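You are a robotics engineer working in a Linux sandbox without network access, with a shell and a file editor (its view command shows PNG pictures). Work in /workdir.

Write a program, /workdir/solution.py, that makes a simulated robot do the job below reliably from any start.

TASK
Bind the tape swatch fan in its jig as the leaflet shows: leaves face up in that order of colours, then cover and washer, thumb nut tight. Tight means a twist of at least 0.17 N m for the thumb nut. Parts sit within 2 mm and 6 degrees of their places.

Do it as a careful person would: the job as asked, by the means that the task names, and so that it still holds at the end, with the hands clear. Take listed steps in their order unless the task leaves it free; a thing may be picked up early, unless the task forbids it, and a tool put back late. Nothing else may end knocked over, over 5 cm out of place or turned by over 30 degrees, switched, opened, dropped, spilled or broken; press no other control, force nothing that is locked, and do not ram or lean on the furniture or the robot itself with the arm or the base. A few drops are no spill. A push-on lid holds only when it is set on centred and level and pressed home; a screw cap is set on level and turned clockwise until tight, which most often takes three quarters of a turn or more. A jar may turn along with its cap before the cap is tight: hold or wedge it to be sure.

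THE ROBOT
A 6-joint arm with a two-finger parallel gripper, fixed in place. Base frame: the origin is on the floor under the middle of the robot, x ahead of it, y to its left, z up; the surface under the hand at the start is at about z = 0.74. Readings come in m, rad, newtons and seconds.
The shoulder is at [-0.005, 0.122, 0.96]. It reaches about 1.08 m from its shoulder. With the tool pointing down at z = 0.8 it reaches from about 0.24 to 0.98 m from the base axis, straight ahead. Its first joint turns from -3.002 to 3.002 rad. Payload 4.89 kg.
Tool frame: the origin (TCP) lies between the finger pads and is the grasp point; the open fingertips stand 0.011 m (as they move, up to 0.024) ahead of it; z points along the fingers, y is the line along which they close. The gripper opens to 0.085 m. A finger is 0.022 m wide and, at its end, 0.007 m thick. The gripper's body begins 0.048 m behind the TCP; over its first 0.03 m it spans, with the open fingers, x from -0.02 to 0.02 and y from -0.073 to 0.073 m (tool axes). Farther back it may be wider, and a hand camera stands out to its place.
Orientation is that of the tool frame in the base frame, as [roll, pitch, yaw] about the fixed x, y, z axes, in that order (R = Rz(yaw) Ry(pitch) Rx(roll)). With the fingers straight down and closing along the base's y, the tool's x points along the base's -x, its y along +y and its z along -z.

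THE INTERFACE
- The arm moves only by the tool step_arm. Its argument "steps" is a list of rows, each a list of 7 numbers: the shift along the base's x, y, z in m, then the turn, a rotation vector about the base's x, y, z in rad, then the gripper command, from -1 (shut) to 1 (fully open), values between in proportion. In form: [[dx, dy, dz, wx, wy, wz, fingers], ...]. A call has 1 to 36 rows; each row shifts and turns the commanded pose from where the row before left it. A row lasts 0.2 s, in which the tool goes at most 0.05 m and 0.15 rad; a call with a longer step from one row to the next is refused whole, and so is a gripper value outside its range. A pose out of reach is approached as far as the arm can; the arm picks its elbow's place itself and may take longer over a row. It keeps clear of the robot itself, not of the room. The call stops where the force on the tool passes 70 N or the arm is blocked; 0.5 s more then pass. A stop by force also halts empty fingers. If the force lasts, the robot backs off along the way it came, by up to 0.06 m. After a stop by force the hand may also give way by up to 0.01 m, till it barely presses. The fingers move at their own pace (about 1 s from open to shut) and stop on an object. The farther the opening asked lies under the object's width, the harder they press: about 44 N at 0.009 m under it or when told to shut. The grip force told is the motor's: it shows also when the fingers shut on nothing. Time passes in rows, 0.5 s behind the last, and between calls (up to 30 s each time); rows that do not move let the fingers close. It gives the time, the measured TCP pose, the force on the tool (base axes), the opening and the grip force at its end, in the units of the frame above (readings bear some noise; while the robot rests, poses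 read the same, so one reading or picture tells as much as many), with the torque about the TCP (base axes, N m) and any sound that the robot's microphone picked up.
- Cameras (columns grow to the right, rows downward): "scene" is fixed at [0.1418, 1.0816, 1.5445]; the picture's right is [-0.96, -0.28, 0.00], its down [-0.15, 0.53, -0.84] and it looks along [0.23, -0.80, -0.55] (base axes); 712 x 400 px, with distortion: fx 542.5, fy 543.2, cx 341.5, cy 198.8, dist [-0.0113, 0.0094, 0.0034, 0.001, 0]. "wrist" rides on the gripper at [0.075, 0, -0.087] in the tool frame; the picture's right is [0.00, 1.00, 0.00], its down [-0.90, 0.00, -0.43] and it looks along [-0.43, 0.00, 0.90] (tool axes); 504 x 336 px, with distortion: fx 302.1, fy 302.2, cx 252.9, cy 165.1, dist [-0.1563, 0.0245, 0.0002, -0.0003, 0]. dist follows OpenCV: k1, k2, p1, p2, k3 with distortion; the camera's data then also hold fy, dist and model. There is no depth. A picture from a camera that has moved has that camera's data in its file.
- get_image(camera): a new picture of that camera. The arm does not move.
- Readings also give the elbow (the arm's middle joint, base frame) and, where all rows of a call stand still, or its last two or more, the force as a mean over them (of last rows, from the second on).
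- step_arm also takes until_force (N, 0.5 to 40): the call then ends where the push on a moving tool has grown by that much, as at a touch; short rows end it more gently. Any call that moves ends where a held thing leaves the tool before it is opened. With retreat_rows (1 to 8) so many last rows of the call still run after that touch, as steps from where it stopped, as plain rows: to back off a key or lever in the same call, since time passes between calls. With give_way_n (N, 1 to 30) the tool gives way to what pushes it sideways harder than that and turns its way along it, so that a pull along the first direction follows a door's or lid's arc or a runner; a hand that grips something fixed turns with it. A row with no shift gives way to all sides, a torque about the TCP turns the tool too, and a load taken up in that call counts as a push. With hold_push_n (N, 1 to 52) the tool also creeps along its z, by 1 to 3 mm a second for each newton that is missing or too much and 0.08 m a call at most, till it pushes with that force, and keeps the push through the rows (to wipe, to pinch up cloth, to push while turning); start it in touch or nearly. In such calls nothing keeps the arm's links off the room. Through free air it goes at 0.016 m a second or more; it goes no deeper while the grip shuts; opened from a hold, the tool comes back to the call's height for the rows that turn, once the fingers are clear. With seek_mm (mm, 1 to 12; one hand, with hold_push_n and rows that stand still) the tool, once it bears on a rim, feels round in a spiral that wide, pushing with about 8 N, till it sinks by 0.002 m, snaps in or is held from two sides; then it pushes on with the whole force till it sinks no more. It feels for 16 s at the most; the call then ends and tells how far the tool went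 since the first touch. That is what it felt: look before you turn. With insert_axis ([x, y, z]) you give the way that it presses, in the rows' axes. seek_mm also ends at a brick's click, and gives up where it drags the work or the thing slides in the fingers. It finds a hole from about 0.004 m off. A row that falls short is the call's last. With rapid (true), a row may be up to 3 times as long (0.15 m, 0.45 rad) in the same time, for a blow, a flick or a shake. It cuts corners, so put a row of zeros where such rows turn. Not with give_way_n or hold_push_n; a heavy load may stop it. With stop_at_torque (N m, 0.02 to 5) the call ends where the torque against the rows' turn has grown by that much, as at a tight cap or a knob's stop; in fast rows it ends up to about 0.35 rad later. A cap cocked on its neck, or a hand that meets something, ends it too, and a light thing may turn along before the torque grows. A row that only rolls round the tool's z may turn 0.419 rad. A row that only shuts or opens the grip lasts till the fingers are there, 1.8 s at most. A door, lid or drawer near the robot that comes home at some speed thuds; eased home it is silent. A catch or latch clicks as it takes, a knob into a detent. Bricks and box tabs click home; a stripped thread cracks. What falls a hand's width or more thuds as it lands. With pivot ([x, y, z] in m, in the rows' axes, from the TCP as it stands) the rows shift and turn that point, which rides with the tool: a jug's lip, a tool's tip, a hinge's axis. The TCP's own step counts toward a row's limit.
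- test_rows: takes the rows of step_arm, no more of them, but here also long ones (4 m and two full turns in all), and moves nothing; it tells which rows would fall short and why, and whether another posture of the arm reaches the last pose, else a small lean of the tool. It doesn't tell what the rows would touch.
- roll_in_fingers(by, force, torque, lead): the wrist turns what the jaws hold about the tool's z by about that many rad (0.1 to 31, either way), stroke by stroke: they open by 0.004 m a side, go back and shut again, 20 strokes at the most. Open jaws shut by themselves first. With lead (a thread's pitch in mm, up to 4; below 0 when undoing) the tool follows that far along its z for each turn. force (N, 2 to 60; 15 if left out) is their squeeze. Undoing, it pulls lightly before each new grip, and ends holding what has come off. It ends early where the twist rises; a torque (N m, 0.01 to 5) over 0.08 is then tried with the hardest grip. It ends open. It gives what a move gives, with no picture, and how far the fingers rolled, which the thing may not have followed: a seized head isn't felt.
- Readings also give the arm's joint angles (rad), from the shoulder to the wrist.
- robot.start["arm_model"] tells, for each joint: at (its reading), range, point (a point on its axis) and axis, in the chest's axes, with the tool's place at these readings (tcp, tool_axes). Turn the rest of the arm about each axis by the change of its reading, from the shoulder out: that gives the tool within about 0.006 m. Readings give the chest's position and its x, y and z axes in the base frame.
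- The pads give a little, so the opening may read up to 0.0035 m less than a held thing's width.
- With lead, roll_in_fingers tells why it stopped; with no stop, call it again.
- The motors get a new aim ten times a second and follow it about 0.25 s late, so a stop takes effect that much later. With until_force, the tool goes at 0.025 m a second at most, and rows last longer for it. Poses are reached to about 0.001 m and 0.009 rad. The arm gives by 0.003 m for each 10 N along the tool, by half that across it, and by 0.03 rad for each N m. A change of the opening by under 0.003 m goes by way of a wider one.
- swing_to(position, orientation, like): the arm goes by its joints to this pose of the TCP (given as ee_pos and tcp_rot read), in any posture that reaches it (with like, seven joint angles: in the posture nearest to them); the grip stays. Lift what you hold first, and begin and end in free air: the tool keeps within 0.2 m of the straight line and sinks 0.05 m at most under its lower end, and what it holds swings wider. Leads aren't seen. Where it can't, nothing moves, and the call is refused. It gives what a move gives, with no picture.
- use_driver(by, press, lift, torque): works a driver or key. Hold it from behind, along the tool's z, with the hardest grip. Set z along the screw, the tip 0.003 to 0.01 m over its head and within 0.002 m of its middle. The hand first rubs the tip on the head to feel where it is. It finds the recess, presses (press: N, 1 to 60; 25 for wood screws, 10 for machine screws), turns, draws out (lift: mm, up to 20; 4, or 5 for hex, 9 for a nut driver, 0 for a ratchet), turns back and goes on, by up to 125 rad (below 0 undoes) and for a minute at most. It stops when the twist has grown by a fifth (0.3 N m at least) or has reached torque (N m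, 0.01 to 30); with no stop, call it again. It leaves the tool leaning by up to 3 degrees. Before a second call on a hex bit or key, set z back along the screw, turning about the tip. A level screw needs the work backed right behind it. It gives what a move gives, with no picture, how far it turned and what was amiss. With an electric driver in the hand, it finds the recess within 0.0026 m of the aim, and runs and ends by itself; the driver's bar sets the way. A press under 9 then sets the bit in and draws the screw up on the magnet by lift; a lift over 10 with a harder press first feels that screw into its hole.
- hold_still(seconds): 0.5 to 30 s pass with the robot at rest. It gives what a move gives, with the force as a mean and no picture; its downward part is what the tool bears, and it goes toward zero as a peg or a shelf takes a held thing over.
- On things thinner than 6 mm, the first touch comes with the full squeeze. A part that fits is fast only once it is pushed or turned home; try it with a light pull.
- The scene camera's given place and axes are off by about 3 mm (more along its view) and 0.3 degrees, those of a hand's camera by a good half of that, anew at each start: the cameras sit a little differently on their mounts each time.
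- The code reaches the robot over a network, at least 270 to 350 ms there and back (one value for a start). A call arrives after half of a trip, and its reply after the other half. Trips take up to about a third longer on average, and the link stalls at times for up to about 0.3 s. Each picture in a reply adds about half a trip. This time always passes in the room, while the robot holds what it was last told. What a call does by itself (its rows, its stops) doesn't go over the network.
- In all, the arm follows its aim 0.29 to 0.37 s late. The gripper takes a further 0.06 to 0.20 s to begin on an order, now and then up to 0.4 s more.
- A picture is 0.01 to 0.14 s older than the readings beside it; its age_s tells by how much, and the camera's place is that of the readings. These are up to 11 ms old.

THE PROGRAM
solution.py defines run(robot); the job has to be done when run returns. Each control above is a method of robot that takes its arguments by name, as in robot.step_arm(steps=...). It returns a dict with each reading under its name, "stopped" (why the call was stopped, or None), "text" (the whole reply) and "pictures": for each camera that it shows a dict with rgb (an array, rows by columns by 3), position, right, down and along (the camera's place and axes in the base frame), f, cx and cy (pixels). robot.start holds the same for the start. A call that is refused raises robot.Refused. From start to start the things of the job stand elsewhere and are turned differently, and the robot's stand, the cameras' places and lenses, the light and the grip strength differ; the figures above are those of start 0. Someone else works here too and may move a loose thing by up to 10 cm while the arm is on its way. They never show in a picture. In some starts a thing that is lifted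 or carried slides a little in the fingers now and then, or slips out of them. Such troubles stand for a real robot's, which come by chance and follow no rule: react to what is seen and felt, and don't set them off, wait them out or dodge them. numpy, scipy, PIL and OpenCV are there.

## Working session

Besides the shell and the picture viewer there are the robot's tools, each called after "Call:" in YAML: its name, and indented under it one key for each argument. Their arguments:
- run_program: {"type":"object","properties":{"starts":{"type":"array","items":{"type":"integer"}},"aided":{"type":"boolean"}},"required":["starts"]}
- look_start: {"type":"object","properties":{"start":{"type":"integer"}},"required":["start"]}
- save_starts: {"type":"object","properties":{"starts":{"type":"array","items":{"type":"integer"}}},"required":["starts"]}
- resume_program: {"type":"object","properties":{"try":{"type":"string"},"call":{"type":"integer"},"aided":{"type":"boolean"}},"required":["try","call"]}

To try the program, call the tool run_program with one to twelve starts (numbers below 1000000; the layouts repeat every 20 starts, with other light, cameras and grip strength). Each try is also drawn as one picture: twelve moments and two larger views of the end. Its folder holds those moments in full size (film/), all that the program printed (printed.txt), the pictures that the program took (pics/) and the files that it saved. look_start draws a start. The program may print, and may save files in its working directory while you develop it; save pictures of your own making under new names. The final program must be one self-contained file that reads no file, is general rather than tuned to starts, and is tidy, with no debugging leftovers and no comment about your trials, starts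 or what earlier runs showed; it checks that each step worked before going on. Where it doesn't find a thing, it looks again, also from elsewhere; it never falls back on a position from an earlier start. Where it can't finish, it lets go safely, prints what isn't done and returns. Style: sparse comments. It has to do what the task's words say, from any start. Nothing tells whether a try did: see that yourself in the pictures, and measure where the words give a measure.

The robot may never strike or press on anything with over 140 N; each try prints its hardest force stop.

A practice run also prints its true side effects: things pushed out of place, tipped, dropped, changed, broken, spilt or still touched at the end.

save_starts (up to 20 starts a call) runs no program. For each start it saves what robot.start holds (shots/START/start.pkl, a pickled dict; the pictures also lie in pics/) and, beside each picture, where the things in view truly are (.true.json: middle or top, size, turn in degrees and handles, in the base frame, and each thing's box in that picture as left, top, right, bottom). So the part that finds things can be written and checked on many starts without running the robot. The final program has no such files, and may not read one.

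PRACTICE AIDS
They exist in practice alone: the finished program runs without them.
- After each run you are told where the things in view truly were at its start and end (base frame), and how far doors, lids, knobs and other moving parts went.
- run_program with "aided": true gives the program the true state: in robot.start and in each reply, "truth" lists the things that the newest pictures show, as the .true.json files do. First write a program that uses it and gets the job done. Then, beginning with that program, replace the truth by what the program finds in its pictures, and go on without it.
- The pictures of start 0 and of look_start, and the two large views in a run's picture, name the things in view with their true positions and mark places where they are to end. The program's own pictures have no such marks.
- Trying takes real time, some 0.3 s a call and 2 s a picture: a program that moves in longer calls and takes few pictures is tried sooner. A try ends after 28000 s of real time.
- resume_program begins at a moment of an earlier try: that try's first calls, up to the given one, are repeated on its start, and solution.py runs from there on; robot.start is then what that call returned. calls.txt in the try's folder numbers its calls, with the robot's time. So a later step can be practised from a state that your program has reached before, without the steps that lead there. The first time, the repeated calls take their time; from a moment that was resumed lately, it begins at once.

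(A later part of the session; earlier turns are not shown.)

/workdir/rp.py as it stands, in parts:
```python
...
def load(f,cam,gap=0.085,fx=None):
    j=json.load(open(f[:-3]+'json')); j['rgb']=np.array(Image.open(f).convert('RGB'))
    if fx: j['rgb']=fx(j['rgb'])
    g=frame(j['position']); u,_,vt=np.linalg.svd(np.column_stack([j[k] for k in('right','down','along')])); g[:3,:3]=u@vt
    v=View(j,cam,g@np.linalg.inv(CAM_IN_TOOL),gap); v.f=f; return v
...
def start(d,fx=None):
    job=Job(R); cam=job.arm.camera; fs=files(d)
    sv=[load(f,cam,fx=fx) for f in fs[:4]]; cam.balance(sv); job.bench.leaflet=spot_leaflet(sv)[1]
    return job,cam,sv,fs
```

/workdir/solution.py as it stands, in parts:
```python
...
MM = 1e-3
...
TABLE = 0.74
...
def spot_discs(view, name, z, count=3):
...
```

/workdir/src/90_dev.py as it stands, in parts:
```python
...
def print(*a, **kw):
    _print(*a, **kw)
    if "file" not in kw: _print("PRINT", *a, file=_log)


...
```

View /workdir/v/miss1109.png

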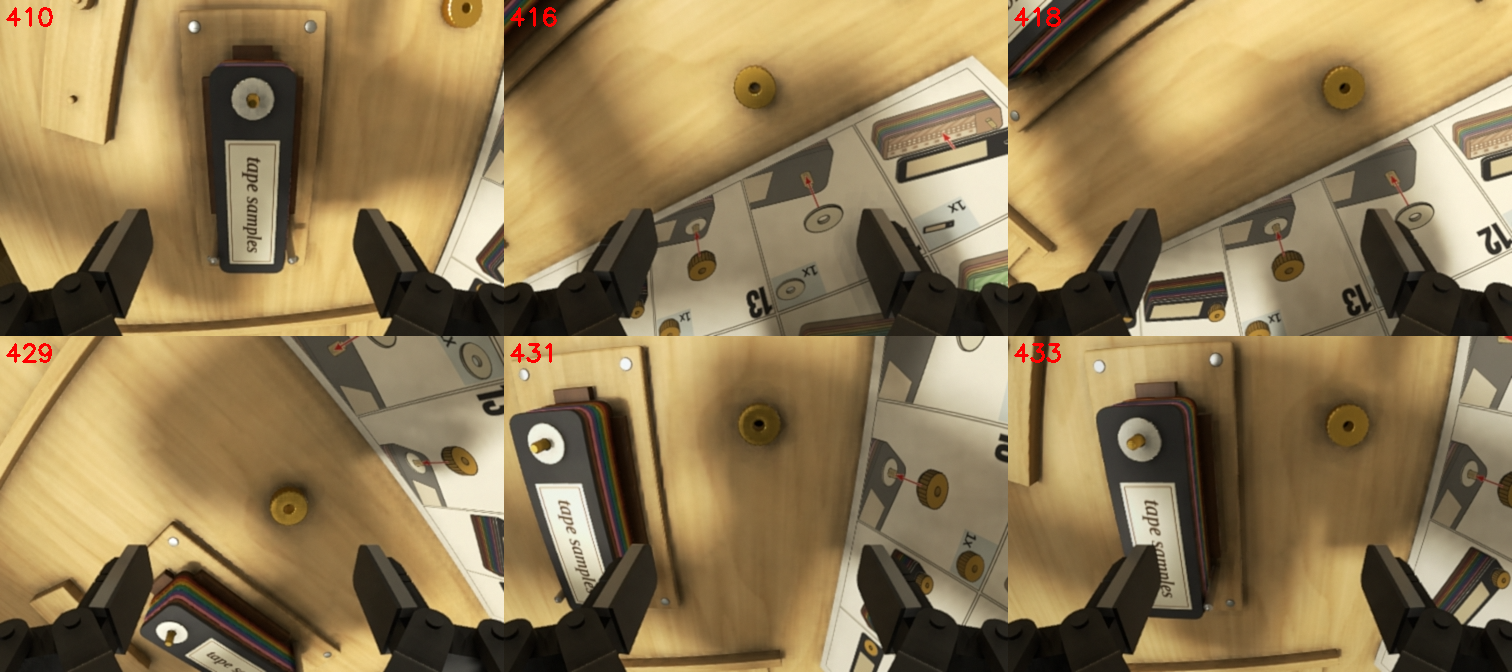

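View /workdir/v/ends037.png

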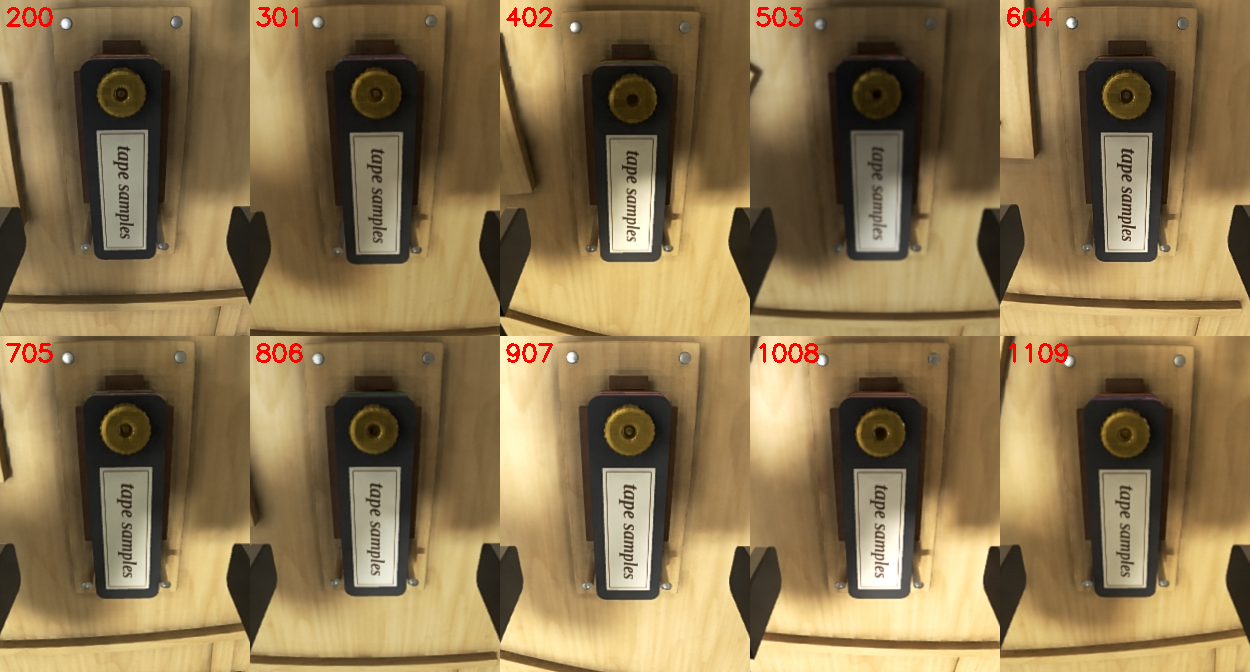

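Call:
run_program:
  starts: [1210,1311,1412,1513,1614,1715,1816,1917,2018,2119]

```text
start 1210: the program ran to its end; ended at 937 s after 426 calls; force stops 0; side effects: none; picture: runs/038_start1210/film.png
truly, at the start (base frame, m): swatch leaf middle [0.604, -0.285, 0.753], turned -86.0 degrees; swatch leaf middle [0.465, 0.221, 0.753], turned -95.0 degrees; swatch leaf middle [0.677, -0.274, 0.753], turned -82.0 degrees; swatch leaf middle [0.538, 0.218, 0.753], turned -97.0 degrees; swatch leaf middle [0.387, -0.309, 0.753], turned -84.0 degrees; swatch leaf middle [0.611, 0.215, 0.753], turned -93.0 degrees; swatch leaf middle [0.459, -0.298, 0.753], turned -86.0 degrees; swatch leaf middle [0.393, 0.233, 0.753], turned -95.0 degrees; swatch leaf middle [0.532, -0.296, 0.753], turned -82.0 degrees; front cover middle [0.684, 0.202, 0.754], turned -95.0 degrees; nylon washer middle [0.422, -0.055, 0.763], turned 114.0 degrees; thumb nut middle [0.436, 0.081, 0.746], turned -3.0 degrees; back board middle [0.558, -0.045, 0.772], turned -90.0 degrees; peg block middle [0.435, -0.085, 0.753], turned -66.0 degrees; drying rest middle [0.532, -0.298, 0.746], turned -84.0 degrees; leaflet middle [0.834, -0.038, 0.873], turned -90.0 degrees
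truly, at the end (base frame, m): swatch leaf middle [0.558, -0.045, 0.756], turned -90.0 degrees; swatch leaf middle [0.558, -0.045, 0.759], turned -90.0 degrees; swatch leaf middle [0.558, -0.045, 0.762], turned -90.0 degrees; swatch leaf middle [0.558, -0.045, 0.765], turned -90.0 degrees; swatch leaf middle [0.558, -0.045, 0.768], turned -90.0 degrees; swatch leaf middle [0.558, -0.045, 0.771], turned -90.0 degrees; swatch leaf middle [0.558, -0.045, 0.774], turned -89.0 degrees; swatch leaf middle [0.558, -0.045, 0.777], turned -89.0 degrees; swatch leaf middle [0.558, -0.045, 0.78], turned -90.0 degrees; front cover middle [0.558, -0.045, 0.784], turned -89.0 degrees; thumb nut middle [0.558, 0.009, 0.794], turned -20.0 degrees; back board middle [0.558, -0.045, 0.772], turned -90.0 degrees; peg block middle [0.435, -0.085, 0.753], turned -67.0 degrees; drying rest middle [0.538, 0.213, 0.746], turned -95.0 degrees; leaflet middle [0.834, -0.038, 0.873], turned -90.0 degrees; drying rest middle [0.532, -0.298, 0.746], turned -84.0 degrees
The swatch fan is bound.

start 1311: the program ran to its end; ended at 909 s after 389 calls; force stops 0; side effects: none; picture: runs/038_start1311/film.png
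truly, at the start (base frame, m): swatch leaf middle [0.587, -0.378, 0.753], turned -116.0 degrees; swatch leaf middle [0.432, 0.119, 0.753], turned -91.0 degrees; swatch leaf middle [0.655, -0.405, 0.753], turned -112.0 degrees; swatch leaf middle [0.505, 0.121, 0.753], turned -93.0 degrees; swatch leaf middle [0.387, -0.289, 0.753], turned -114.0 degrees; swatch leaf middle [0.578, 0.123, 0.753], turned -89.0 degrees; swatch leaf middle [0.455, -0.316, 0.753], turned -116.0 degrees; swatch leaf middle [0.359, 0.125, 0.753], turned -91.0 degrees; swatch leaf middle [0.519, -0.351, 0.753], turned -112.0 degrees; front cover middle [0.651, 0.117, 0.754], turned -91.0 degrees; nylon washer middle [0.394, -0.065, 0.763], turned 100.0 degrees; thumb nut middle [0.473, -0.005, 0.746], turned 17.0 degrees; drying rest middle [0.519, -0.353, 0.746], turned -114.0 degrees; peg block middle [0.4, -0.096, 0.753], turned -80.0 degrees
truly, at the end (base frame, m): swatch leaf middle [0.558, -0.095, 0.759], turned -90.0 degrees; swatch leaf middle [0.558, -0.095, 0.762], turned -90.0 degrees; swatch leaf middle [0.558, -0.095, 0.765], turned -90.0 degrees; swatch leaf middle [0.558, -0.095, 0.768], turned -90.0 degrees; swatch leaf middle [0.558, -0.095, 0.771], turned -90.0 degrees; swatch leaf middle [0.558, -0.095, 0.774], turned -90.0 degrees; swatch leaf middle [0.558, -0.095, 0.777], turned -90.0 degrees; swatch leaf middle [0.559, -0.095, 0.78], turned -90.0 degrees; front cover middle [0.558, -0.095, 0.784], turned -90.0 degrees; thumb nut middle [0.558, -0.041, 0.794], turned -8.0 degrees; back board middle [0.558, -0.095, 0.772], turned -90.0 degrees; drying rest middle [0.505, 0.116, 0.746], turned -91.0 degrees; peg block middle [0.4, -0.096, 0.753], turned -80.0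 degrees; leaflet middle [0.824, -0.167, 0.873], turned -89.0 degrees; drying rest middle [0.519, -0.353, 0.746], turned -114.0 degrees
The swatch fan is bound.

start 1412: the program ran to its end; ended at 934 s after 393 calls; force stops 0; side effects: none; picture: runs/038_start1412/film.png
truly, at the start (base frame, m): swatch leaf middle [0.599, -0.38, 0.753], turned -92.0 degrees; swatch leaf middle [0.442, 0.037, 0.753], turned -82.0 degrees; swatch leaf middle [0.672, -0.377, 0.753], turned -88.0 degrees; swatch leaf middle [0.514, 0.049, 0.753], turned -84.0 degrees; swatch leaf middle [0.38, -0.38, 0.753], turned -90.0 degrees; swatch leaf middle [0.586, 0.062, 0.753], turned -80.0 degrees; swatch leaf middle [0.453, -0.377, 0.753], turned -92.0 degrees; swatch leaf middle [0.369, 0.033, 0.753], turned -82.0 degrees; swatch leaf middle [0.526, -0.383, 0.753], turned -88.0 degrees; front cover middle [0.659, 0.065, 0.754], turned -82.0 degrees; nylon washer middle [0.439, -0.132, 0.763], turned 99.0 degrees; thumb nut middle [0.396, -0.511, 0.746], turned 4.0 degrees; drying rest middle [0.515, 0.044, 0.746], turned -82.0 degrees
truly, at the end (base frame, m): swatch leaf middle [0.558, -0.146, 0.756], turned -90.0 degrees; swatch leaf middle [0.558, -0.146, 0.759], turned -90.0 degrees; swatch leaf middle [0.558, -0.146, 0.762], turned -90.0 degrees; swatch leaf middle [0.558, -0.145, 0.765], turned -89.0 degrees; swatch leaf middle [0.558, -0.146, 0.768], turned -90.0 degrees; swatch leaf middle [0.558, -0.146, 0.771], turned -90.0 degrees; swatch leaf middle [0.558, -0.146, 0.774], turned -90.0 degrees; swatch leaf middle [0.558, -0.146, 0.777], turned -90.0 degrees; swatch leaf middle [0.558, -0.146, 0.78], turned -90.0 degrees; front cover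 middle [0.558, -0.146, 0.784], turned -90.0 degrees; thumb nut middle [0.558, -0.092, 0.794], turned -19.0 degrees; back board middle [0.558, -0.146, 0.772], turned -90.0 degrees; peg block middle [0.444, -0.163, 0.753], turned -81.0 degrees; drying rest middle [0.515, 0.044, 0.746], turned -82.0 degrees; leaflet middle [0.82, -0.169, 0.873], turned -88.0 degrees; drying rest middle [0.526, -0.385, 0.746], turned -90.0 degrees
The swatch fan is bound.

start 1513: the program ran to its end; ended at 879 s after 405 calls; force stops 0; side effects: none; picture: runs/038_start1513/film.png
truly, at the start (base frame, m): swatch leaf middle [0.699, -0.43, 0.753], turned -92.0 degrees; swatch leaf middle [0.554, -0.007, 0.753], turned -72.0 degrees; swatch leaf middle [0.772, -0.427, 0.753], turned -88.0 degrees; swatch leaf middle [0.622, 0.018, 0.753], turned -74.0 degrees; swatch leaf middle [0.48, -0.43, 0.753], turned -90.0 degrees; swatch leaf middle [0.691, 0.044, 0.753], turned -70.0 degrees; swatch leaf middle [0.553, -0.427, 0.753], turned -92.0 degrees; swatch leaf middle [0.483, -0.025, 0.753], turned -72.0 degrees; swatch leaf middle [0.626, -0.433, 0.753], turned -88.0 degrees; front cover middle [0.762, 0.061, 0.754], turned -72.0 degrees; nylon washer middle [0.525, -0.185, 0.763], turned 69.0 degrees; thumb nut middle [0.437, -0.411, 0.746], turned -88.0 degrees; drying rest middle [0.626, -0.435, 0.746], turned -90.0 degrees; peg block middle [0.514, -0.214, 0.753], turned -111.0 degrees
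truly, at the end (base frame, m): swatch leaf middle [0.658, -0.194, 0.756], turned -90.0 degrees; swatch leaf middle [0.659, -0.194, 0.759], turned -90.0 degrees; swatch leaf middle [0.659, -0.194, 0.762], turned -90.0 degrees; swatch leaf middle [0.658, -0.195, 0.765], turned -90.0 degrees; swatch leaf middle [0.659, -0.194, 0.768], turned -90.0 degrees; swatch leaf middle [0.658, -0.195, 0.771], turned -90.0 degrees; swatch leaf middle [0.658, -0.194, 0.774], turned -90.0 degrees; swatch leaf middle [0.659, -0.194, 0.777], turned -90.0 degrees; swatch leaf middle [0.659, -0.195, 0.78], turned -90.0 degrees; front cover middle [0.658, -0.195, 0.784], turned -90.0 degrees; thumb nut middle [0.658, -0.141, 0.794], turned -94.0 degrees; back board middle [0.658, -0.195, 0.772], turned -90.0 degrees; peg block middle [0.514, -0.214, 0.753], turned -111.0 degrees; drying rest middle [0.624, 0.014, 0.746], turned -72.0 degrees; leaflet middle [0.923, -0.205, 0.873], turned -91.0 degrees; drying rest middle [0.626, -0.435, 0.746], turned -90.0 degrees
The swatch fan is bound.

start 1614: the program ran to its end; ended at 897 s after 381 calls; force stops 0; side effects: none; picture: runs/038_start1614/film.png
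truly, at the start (base frame, m): swatch leaf middle [0.595, -0.401, 0.753], turned -84.0 degrees; swatch leaf middle [0.453, 0.055, 0.753], turned -81.0 degrees; swatch leaf middle [0.667, -0.389, 0.753], turned -80.0 degrees; swatch leaf middle [0.525, 0.07, 0.753], turned -83.0 degrees; swatch leaf middle [0.378, -0.43, 0.753], turned -82.0 degrees; swatch leaf middle [0.596, 0.085, 0.753], turned -79.0 degrees; swatch leaf middle [0.45, -0.417, 0.753], turned -84.0 degrees; swatch leaf middle [0.38, 0.049, 0.753], turned -81.0 degrees; swatch leaf middle [0.523, -0.414, 0.753], turned -80.0 degrees; front cover middle [0.669, 0.091, 0.754], turned -81.0 degrees; nylon washer middle [0.433, -0.092, 0.763], turned 102.0 degrees; thumb nut middle [0.476, -0.231, 0.746], turned 84.0 degrees; drying rest middle [0.523, -0.416, 0.746], turned -82.0 degrees
truly, at the end (base frame, m): swatch leaf middle [0.558, -0.145, 0.756], turned -90.0 degrees; swatch leaf middle [0.558, -0.146, 0.759], turned -90.0 degrees; swatch leaf middle [0.558, -0.145, 0.762], turned -90.0 degrees; swatch leaf middle [0.558, -0.145, 0.765], turned -90.0 degrees; swatch leaf middle [0.558, -0.145, 0.768], turned -90.0 degrees; swatch leaf middle [0.558, -0.145, 0.771], turned -90.0 degrees; swatch leaf middle [0.559, -0.146, 0.774], turned -90.0 degrees; swatch leaf middle [0.559, -0.146, 0.777], turned -90.0 degrees; swatch leaf middle [0.558, -0.146, 0.78], turned -90.0 degrees; front cover middle [0.558, -0.146, 0.784], turned -90.0 degrees; thumb nut middle [0.558, -0.091, 0.794], turned 67.0 degrees; back board middle [0.558, -0.145, 0.772], turned -90.0 degrees; peg block middle [0.44, -0.123, 0.753], turned -78.0 degrees; drying rest middle [0.526, 0.065, 0.746], turned -81.0 degrees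; leaflet middle [0.825, -0.162, 0.873], turned -90.0 degrees; drying rest middle [0.523, -0.416, 0.746], turned -82.0 degrees
The swatch fan is bound.

start 1715: the program ran to its end; ended at 958 s after 395 calls; force stops 0; side effects: none; picture: runs/038_start1715/film.png
truly, at the start (base frame, m): swatch leaf middle [0.759, -0.263, 0.753], turned -111.0 degrees; swatch leaf middle [0.497, 0.286, 0.753], turned -92.0 degrees; swatch leaf middle [0.829, -0.284, 0.753], turned -107.0 degrees; swatch leaf middle [0.57, 0.287, 0.753], turned -94.0 degrees; swatch leaf middle [0.553, -0.191, 0.753], turned -109.0 degrees; swatch leaf middle [0.643, 0.288, 0.753], turned -90.0 degrees; swatch leaf middle [0.623, -0.212, 0.753], turned -111.0 degrees; swatch leaf middle [0.424, 0.295, 0.753], turned -92.0 degrees; swatch leaf middle [0.689, -0.242, 0.753], turned -107.0 degrees; front cover middle [0.716, 0.279, 0.754], turned -92.0 degrees; nylon washer middle [0.462, 0.025, 0.763], turned 102.0 degrees; thumb nut middle [0.722, 0.146, 0.746], turned 68.0 degrees; drying rest middle [0.689, -0.243, 0.746], turned -109.0 degrees; peg block middle [0.469, -0.007, 0.753], turned -78.0 degrees
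truly, at the end (base frame, m): swatch leaf middle [0.608, 0.005, 0.756], turned -90.0 degrees; swatch leaf middle [0.608, 0.005, 0.759], turned -90.0 degrees; swatch leaf middle [0.609, 0.005, 0.762], turned -90.0 degrees; swatch leaf middle [0.608, 0.005, 0.765], turned -90.0 degrees; swatch leaf middle [0.608, 0.005, 0.768], turned -90.0 degrees; swatch leaf middle [0.608, 0.005, 0.771], turned -90.0 degrees; swatch leaf middle [0.608, 0.005, 0.774], turned -90.0 degrees; swatch leaf middle [0.608, 0.005, 0.777], turned -90.0 degrees; swatch leaf middle [0.609, 0.005, 0.78], turned -90.0 degrees; front cover middle [0.608, 0.005, 0.784], turned -90.0 degrees; thumb nut middle [0.608, 0.059, 0.794], turned 53.0 degrees; back board middle [0.608, 0.005, 0.772], turned -90.0 degrees; peg block middle [0.469, -0.007, 0.753], turned -78.0 degrees; leaflet middle [0.874, 0.091, 0.873], turned -88.0 degrees; drying rest middle [0.57, 0.282, 0.746], turned -92.0 degrees; drying rest middle [0.689, -0.243, 0.746], turned -109.0 degrees
The swatch fan is bound.

start 1816: the program ran to its end; ended at 863 s after 359 calls; force stops 0; side effects: none; picture: runs/038_start1816/film.png
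truly, at the start (base frame, m): swatch leaf middle [0.544, -0.342, 0.753], turned -86.0 degrees; swatch leaf middle [0.412, 0.111, 0.753], turned -79.0 degrees; swatch leaf middle [0.616, -0.332, 0.753], turned -82.0 degrees; swatch leaf middle [0.483, 0.129, 0.753], turned -81.0 degrees; swatch leaf middle [0.326, -0.364, 0.753], turned -84.0 degrees; swatch leaf middle [0.554, 0.146, 0.753], turned -77.0 degrees; swatch leaf middle [0.398, -0.354, 0.753], turned -86.0 degrees; swatch leaf middle [0.339, 0.103, 0.753], turned -79.0 degrees; swatch leaf middle [0.471, -0.352, 0.753], turned -82.0 degrees; front cover middle [0.627, 0.154, 0.754], turned -79.0 degrees; nylon washer middle [0.334, -0.113, 0.763], turned 80.0 degrees; thumb nut middle [0.634, -0.187, 0.746], turned 85.0 degrees; drying rest middle [0.484, 0.124, 0.746], turned -79.0 degrees; back board middle [0.508, -0.145, 0.772], turned -90.0 degrees; leaflet middle [0.786, -0.154, 0.873], turned -90.0 degrees
truly, at the end (base frame, m): swatch leaf middle [0.508, -0.145, 0.756], turned -90.0 degrees; swatch leaf middle [0.508, -0.145, 0.759], turned -90.0 degrees; swatch leaf middle [0.508, -0.145, 0.762], turned -90.0 degrees; swatch leaf middle [0.508, -0.145, 0.765], turned -90.0 degrees; swatch leaf middle [0.508, -0.145, 0.768], turned -90.0 degrees; swatch leaf middle [0.508, -0.145, 0.771], turned -90.0 degrees; swatch leaf middle [0.509, -0.145, 0.774], turned -90.0 degrees; swatch leaf middle [0.508, -0.145, 0.777], turned -90.0 degrees; swatch leaf middle [0.508, -0.145, 0.78], turned -90.0 degrees; front cover middle [0.508, -0.145, 0.784], turned -90.0 degrees; thumb nut middle [0.508, -0.091, 0.794], turned 61.0 degrees; back board middle [0.508, -0.145, 0.772], turned -90.0 degrees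; peg block middle [0.329, -0.144, 0.753], turned -100.0 degrees; drying rest middle [0.484, 0.124, 0.746], turned -79.0 degrees; leaflet middle [0.786, -0.154, 0.873], turned -90.0 degrees; drying rest middle [0.471, -0.354, 0.746], turned -84.0 degrees
The swatch fan is bound.

start 1917: the program ran to its end; ended at 846 s after 354 calls; force stops 0; side effects: none; picture: runs/038_start1917/film.png
truly, at the start (base frame, m): swatch leaf middle [0.73, -0.292, 0.753], turned -87.0 degrees; swatch leaf middle [0.598, 0.2, 0.753], turned -109.0 degrees; swatch leaf middle [0.803, -0.283, 0.753], turned -83.0 degrees; swatch leaf middle [0.669, 0.179, 0.753], turned -111.0 degrees; swatch leaf middle [0.512, -0.31, 0.753], turned -85.0 degrees; swatch leaf middle [0.739, 0.159, 0.753], turned -107.0 degrees; swatch leaf middle [0.585, -0.301, 0.753], turned -87.0 degrees; swatch leaf middle [0.531, 0.229, 0.753], turned -109.0 degrees; swatch leaf middle [0.658, -0.301, 0.753], turned -83.0 degrees; front cover middle [0.806, 0.13, 0.754], turned -109.0 degrees; nylon washer middle [0.535, -0.094, 0.763], turned 109.0 degrees; thumb nut middle [0.485, 0.092, 0.746], turned 109.0 degrees; peg block middle [0.545, -0.125, 0.753], turned -71.0 degrees; back board middle [0.708, -0.095, 0.772], turned -90.0 degrees; drying rest middle [0.658, -0.303, 0.746], turned -85.0 degrees; drying rest middle [0.667, 0.175, 0.746], turned -109.0 degrees
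truly, at the end (base frame, m): swatch leaf middle [0.708, -0.094, 0.756], turned -90.0 degrees; swatch leaf middle [0.708, -0.094, 0.759], turned -90.0 degrees; swatch leaf middle [0.708, -0.094, 0.762], turned -90.0 degrees; swatch leaf middle [0.707, -0.094, 0.765], turned -90.0 degrees; swatch leaf middle [0.708, -0.094, 0.768], turned -90.0 degrees; swatch leaf middle [0.708, -0.094, 0.771], turned -90.0 degrees; swatch leaf middle [0.708, -0.094, 0.774], turned -90.0 degrees; swatch leaf middle [0.708, -0.094, 0.777], turned -90.0 degrees; swatch leaf middle [0.708, -0.094, 0.78], turned -89.0 degrees; front cover middle [0.708, -0.094, 0.784], turned -89.0 degrees; thumb nut middle [0.708, -0.04, 0.794], turned 81.0 degrees; back board middle [0.708, -0.094, 0.772], turned -90.0 degrees; peg block middle [0.545, -0.125, 0.753], turned -71.0 degrees; drying rest middle [0.667, 0.175, 0.746], turned -109.0 degrees; leaflet middle [0.971, -0.138, 0.873], turned -92.0 degrees; drying rest middle [0.658, -0.303, 0.746], turned -85.0 degrees
The swatch fan is bound.

start 2018: the program ran to its end; ended at 868 s after 372 calls; force stops 0; side effects: none; picture: runs/038_start2018/film.png
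truly, at the start (base frame, m): swatch leaf middle [0.652, -0.268, 0.753], turned -87.0 degrees; swatch leaf middle [0.491, 0.237, 0.753], turned -84.0 degrees; swatch leaf middle [0.724, -0.259, 0.753], turned -83.0 degrees; swatch leaf middle [0.564, 0.248, 0.753], turned -86.0 degrees; swatch leaf middle [0.434, -0.288, 0.753], turned -85.0 degrees; swatch leaf middle [0.636, 0.259, 0.753], turned -82.0 degrees; swatch leaf middle [0.506, -0.278, 0.753], turned -87.0 degrees; swatch leaf middle [0.418, 0.235, 0.753], turned -84.0 degrees; swatch leaf middle [0.579, -0.278, 0.753], turned -83.0 degrees; front cover middle [0.709, 0.26, 0.754], turned -84.0 degrees; nylon washer middle [0.478, -0.052, 0.763], turned 67.0 degrees; thumb nut middle [0.724, 0.061, 0.746], turned 76.0 degrees; back board middle [0.608, 0.005, 0.772], turned -90.0 degrees; drying rest middle [0.564, 0.243, 0.746], turned -84.0 degrees; peg block middle [0.466, -0.081, 0.753], turned -113.0 degrees; leaflet middle [0.873, 0.004, 0.873], turned -90.0 degrees
truly, at the end (base frame, m): swatch leaf middle [0.608, 0.006, 0.756], turned -90.0 degrees; swatch leaf middle [0.608, 0.006, 0.759], turned -90.0 degrees; swatch leaf middle [0.608, 0.005, 0.762], turned -90.0 degrees; swatch leaf middle [0.608, 0.005, 0.765], turned -90.0 degrees; swatch leaf middle [0.608, 0.006, 0.768], turned -90.0 degrees; swatch leaf middle [0.608, 0.006, 0.771], turned -90.0 degrees; swatch leaf middle [0.608, 0.006, 0.774], turned -90.0 degrees; swatch leaf middle [0.609, 0.005, 0.777], turned -90.0 degrees; swatch leaf middle [0.608, 0.006, 0.78], turned -90.0 degrees; front cover middle [0.609, 0.005, 0.784], turned -90.0 degrees; thumb nut middle [0.608, 0.06, 0.794], turned 71.0 degrees; back board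 middle [0.608, 0.006, 0.772], turned -90.0 degrees; drying rest middle [0.564, 0.243, 0.746], turned -84.0 degrees; peg block middle [0.466, -0.081, 0.753], turned -113.0 degrees; leaflet middle [0.873, 0.004, 0.873], turned -90.0 degrees; drying rest middle [0.58, -0.28, 0.746], turned -85.0 degrees
The swatch fan is bound.

start 2119: the program ran to its end; ended at 884 s after 361 calls; force stops 0; side effects: none; picture: runs/038_start2119/film.png
truly, at the start (base frame, m): swatch leaf middle [0.673, -0.314, 0.753], turned -92.0 degrees; swatch leaf middle [0.444, 0.218, 0.753], turned -95.0 degrees; swatch leaf middle [0.746, -0.31, 0.753], turned -88.0 degrees; swatch leaf middle [0.517, 0.215, 0.753], turned -97.0 degrees; swatch leaf middle [0.454, -0.314, 0.753], turned -90.0 degrees; swatch leaf middle [0.59, 0.212, 0.753], turned -93.0 degrees; swatch leaf middle [0.527, -0.311, 0.753], turned -92.0 degrees; swatch leaf middle [0.372, 0.23, 0.753], turned -95.0 degrees; swatch leaf middle [0.6, -0.317, 0.753], turned -88.0 degrees; front cover middle [0.662, 0.201, 0.754], turned -95.0 degrees; nylon washer middle [0.377, 0.005, 0.763], turned 110.0 degrees; thumb nut middle [0.654, -0.173, 0.746], turned 170.0 degrees; back board middle [0.558, -0.045, 0.772], turned -90.0 degrees; drying rest middle [0.6, -0.319, 0.746], turned -90.0 degrees; leaflet middle [0.827, 0.014, 0.873], turned -92.0 degrees; peg block middle [0.388, -0.025, 0.753], turned -70.0 degrees
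truly, at the end (base frame, m): swatch leaf middle [0.558, -0.044, 0.756], turned -90.0 degrees; swatch leaf middle [0.559, -0.044, 0.759], turned -90.0 degrees; swatch leaf middle [0.558, -0.045, 0.762], turned -90.0 degrees; swatch leaf middle [0.558, -0.045, 0.765], turned -90.0 degrees; swatch leaf middle [0.559, -0.045, 0.768], turned -90.0 degrees; swatch leaf middle [0.558, -0.045, 0.771], turned -90.0 degrees; swatch leaf middle [0.558, -0.045, 0.774], turned -90.0 degrees; swatch leaf middle [0.558, -0.044, 0.777], turned -90.0 degrees; swatch leaf middle [0.559, -0.044, 0.78], turned -90.0 degrees; front cover middle [0.559, -0.045, 0.784], turned -90.0 degrees; thumb nut middle [0.558, 0.01, 0.794], turned 143.0 degrees; back board middle [0.558, -0.044, 0.772], turned -90.0 degrees; peg block middle [0.388, -0.025, 0.753], turned -71.0 degrees; drying rest middle [0.517, 0.21, 0.746], turned -95.0 degrees; leaflet middle [0.827, 0.014, 0.873], turned -92.0 degrees; drying rest middle [0.6, -0.319, 0.746], turned -90.0 degrees
The swatch fan is bound.
```

```bash
cd /workdir && cat rp.py; cat runs/037_start1109/pics/416_wrist.json | head -40
```

```text
from dv import *
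import json
from PIL import Image
_c=np.array([[0,1,0],[-0.90,0,-0.43],[-0.43,0,0.90]],float); _c/=np.linalg.norm(_c,axis=1)[:,None]
CAM_IN_TOOL=np.eye(4); CAM_IN_TOOL[:3,:3]=_c.T; CAM_IN_TOOL[:3,3]=[0.075,0,-0.087]
def load(f,cam,gap=0.085,fx=None):
    j=json.load(open(f[:-3]+'json')); j['rgb']=np.array(Image.open(f).convert('RGB'))
    if fx: j['rgb']=fx(j['rgb'])
    g=frame(j['position']); u,_,vt=np.linalg.svd(np.column_stack([j[k] for k in('right','down','along')])); g[:3,:3]=u@vt
    v=View(j,cam,g@np.linalg.inv(CAM_IN_TOOL),gap); v.f=f; return v
def files(d): return sorted(glob.glob(d+'/pics/*_wrist.png'))[1:]
class R: start={}
def start(d,fx=None):
    job=Job(R); cam=job.arm.camera; fs=files(d)
    sv=[load(f,cam,fx=fx) for f in fs[:4]]; cam.balance(sv); job.bench.leaflet=spot_leaflet(sv)[1]
    return job,cam,sv,fs
{"position": [0.6633, 0.0828, 0.9278], "right": [0.5029, 0.8643, -0.0039], "down": [0.7809, -0.4525, 0.4305], "along": [0.3703, -0.2195, -0.9026], "f": 302.1, "cx": 252.9, "cy": 165.1, "fy": 302.2, "dist": [-0.1563, 0.0245, 0.0002, -0.0003, 0], "model": "radial", "age_s": 0.024}
```

```bash
cd /workdir && for d in runs/038_*; do echo $d $(grep -c roll $d/calls.txt) $(cat $d/printed.txt); done; cmp solution.py final_v2.py && cmp solution.py runs/038_start2119/solution.py && echo same; python3 -c "
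from rp import *
d='runs/037_start1109'
job,cam,sv,fs=start(d)
for n in (418,433):
    v=load(f'{d}/pics/{n}_wrist.png',cam)
    print(n,[(round(s,2),p[:2,3].round(3)) for s,p in spot_discs(v,'nut',TABLE+12*MM)])
import cv2,glob
ims=[]
for s in [1210,1311,1412,1513,1614,1715,1816,1917,2018,2119]:
    f=sorted(glob.glob(f'runs/038_start{s}/pics/*_wrist.png'))[-1]
    im=cv2.imread(f)[0:336,127:377].copy(); cv2.putText(im,str(s),(5,25),0,0.8,(0,0,255),2); ims.append(im)
cv2.imwrite('v/ends038.png',np.vstack([np.hstack(ims[:5]),np.hstack(ims[5:])]))
"
```

```text
runs/038_start1210 4 The swatch fan is bound.
runs/038_start1311 4 The swatch fan is bound.
runs/038_start1412 4 The swatch fan is bound.
runs/038_start1513 4 The swatch fan is bound.
runs/038_start1614 4 The swatch fan is bound.
runs/038_start1715 5 The swatch fan is bound.
runs/038_start1816 4 The swatch fan is bound.
runs/038_start1917 4 The swatch fan is bound.
runs/038_start2018 4 The swatch fan is bound.
runs/038_start2119 4 The swatch fan is bound.
same
418 [(1.0, array([0.69, 0.06])), (0.96, array([ 0.8 , -0.03]))]
433 [(1.0, array([0.67, 0.01])), (0.19, array([ 0.55, -0.01])), (0.1, array([ 0.47, -0.01]))]
```

View /workdir/runs/038_start1311/film.png

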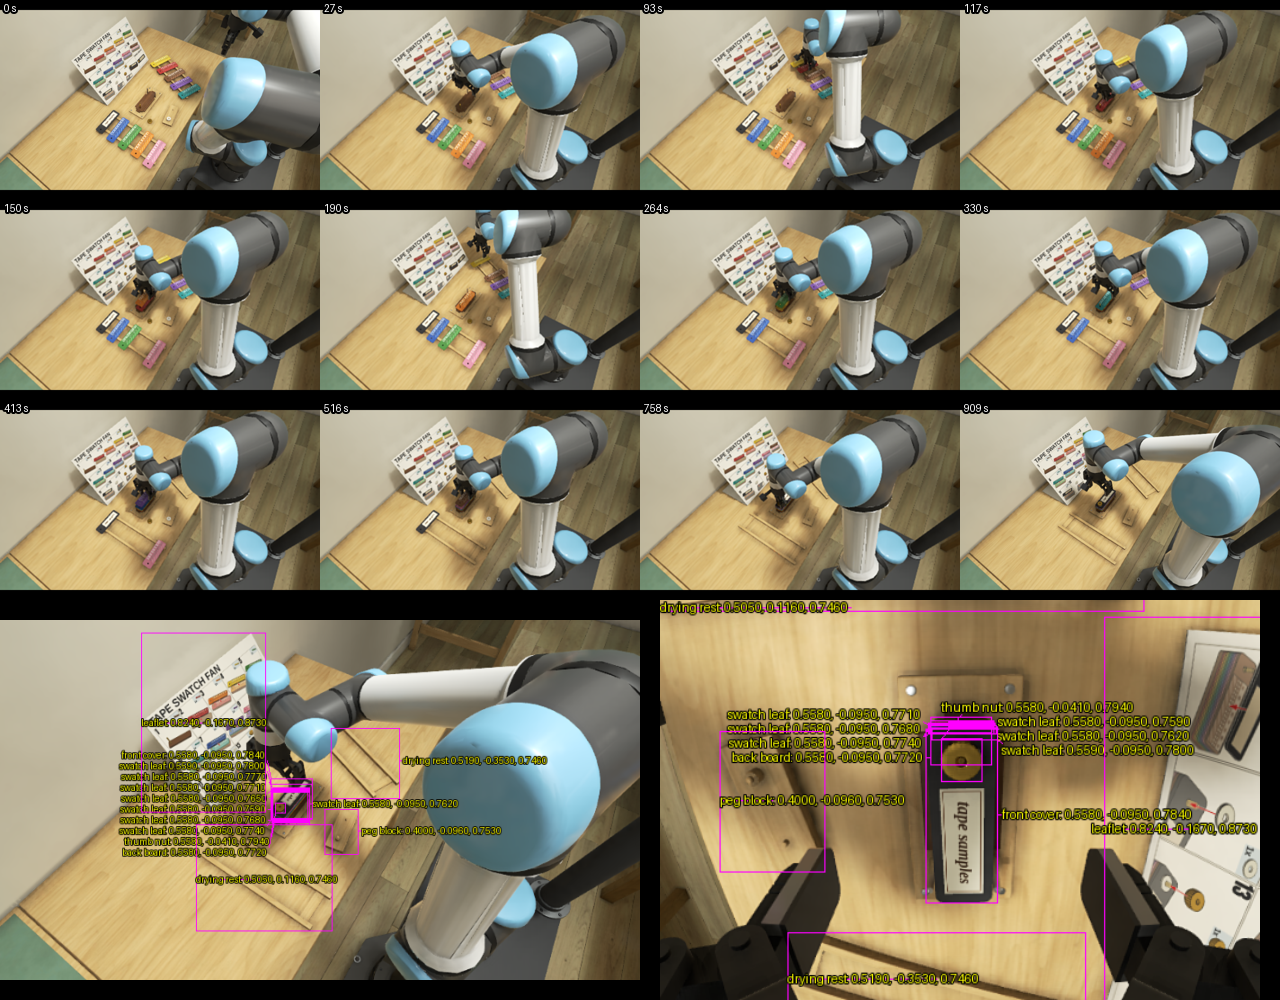

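View /workdir/v/ends038.png

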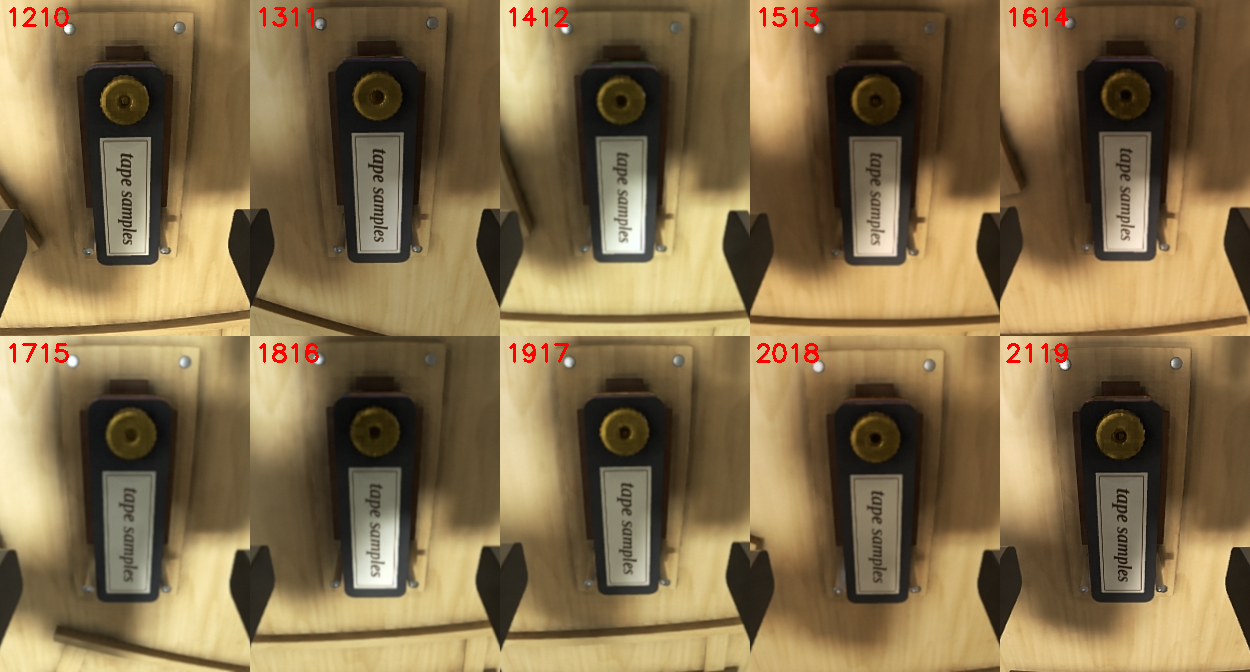

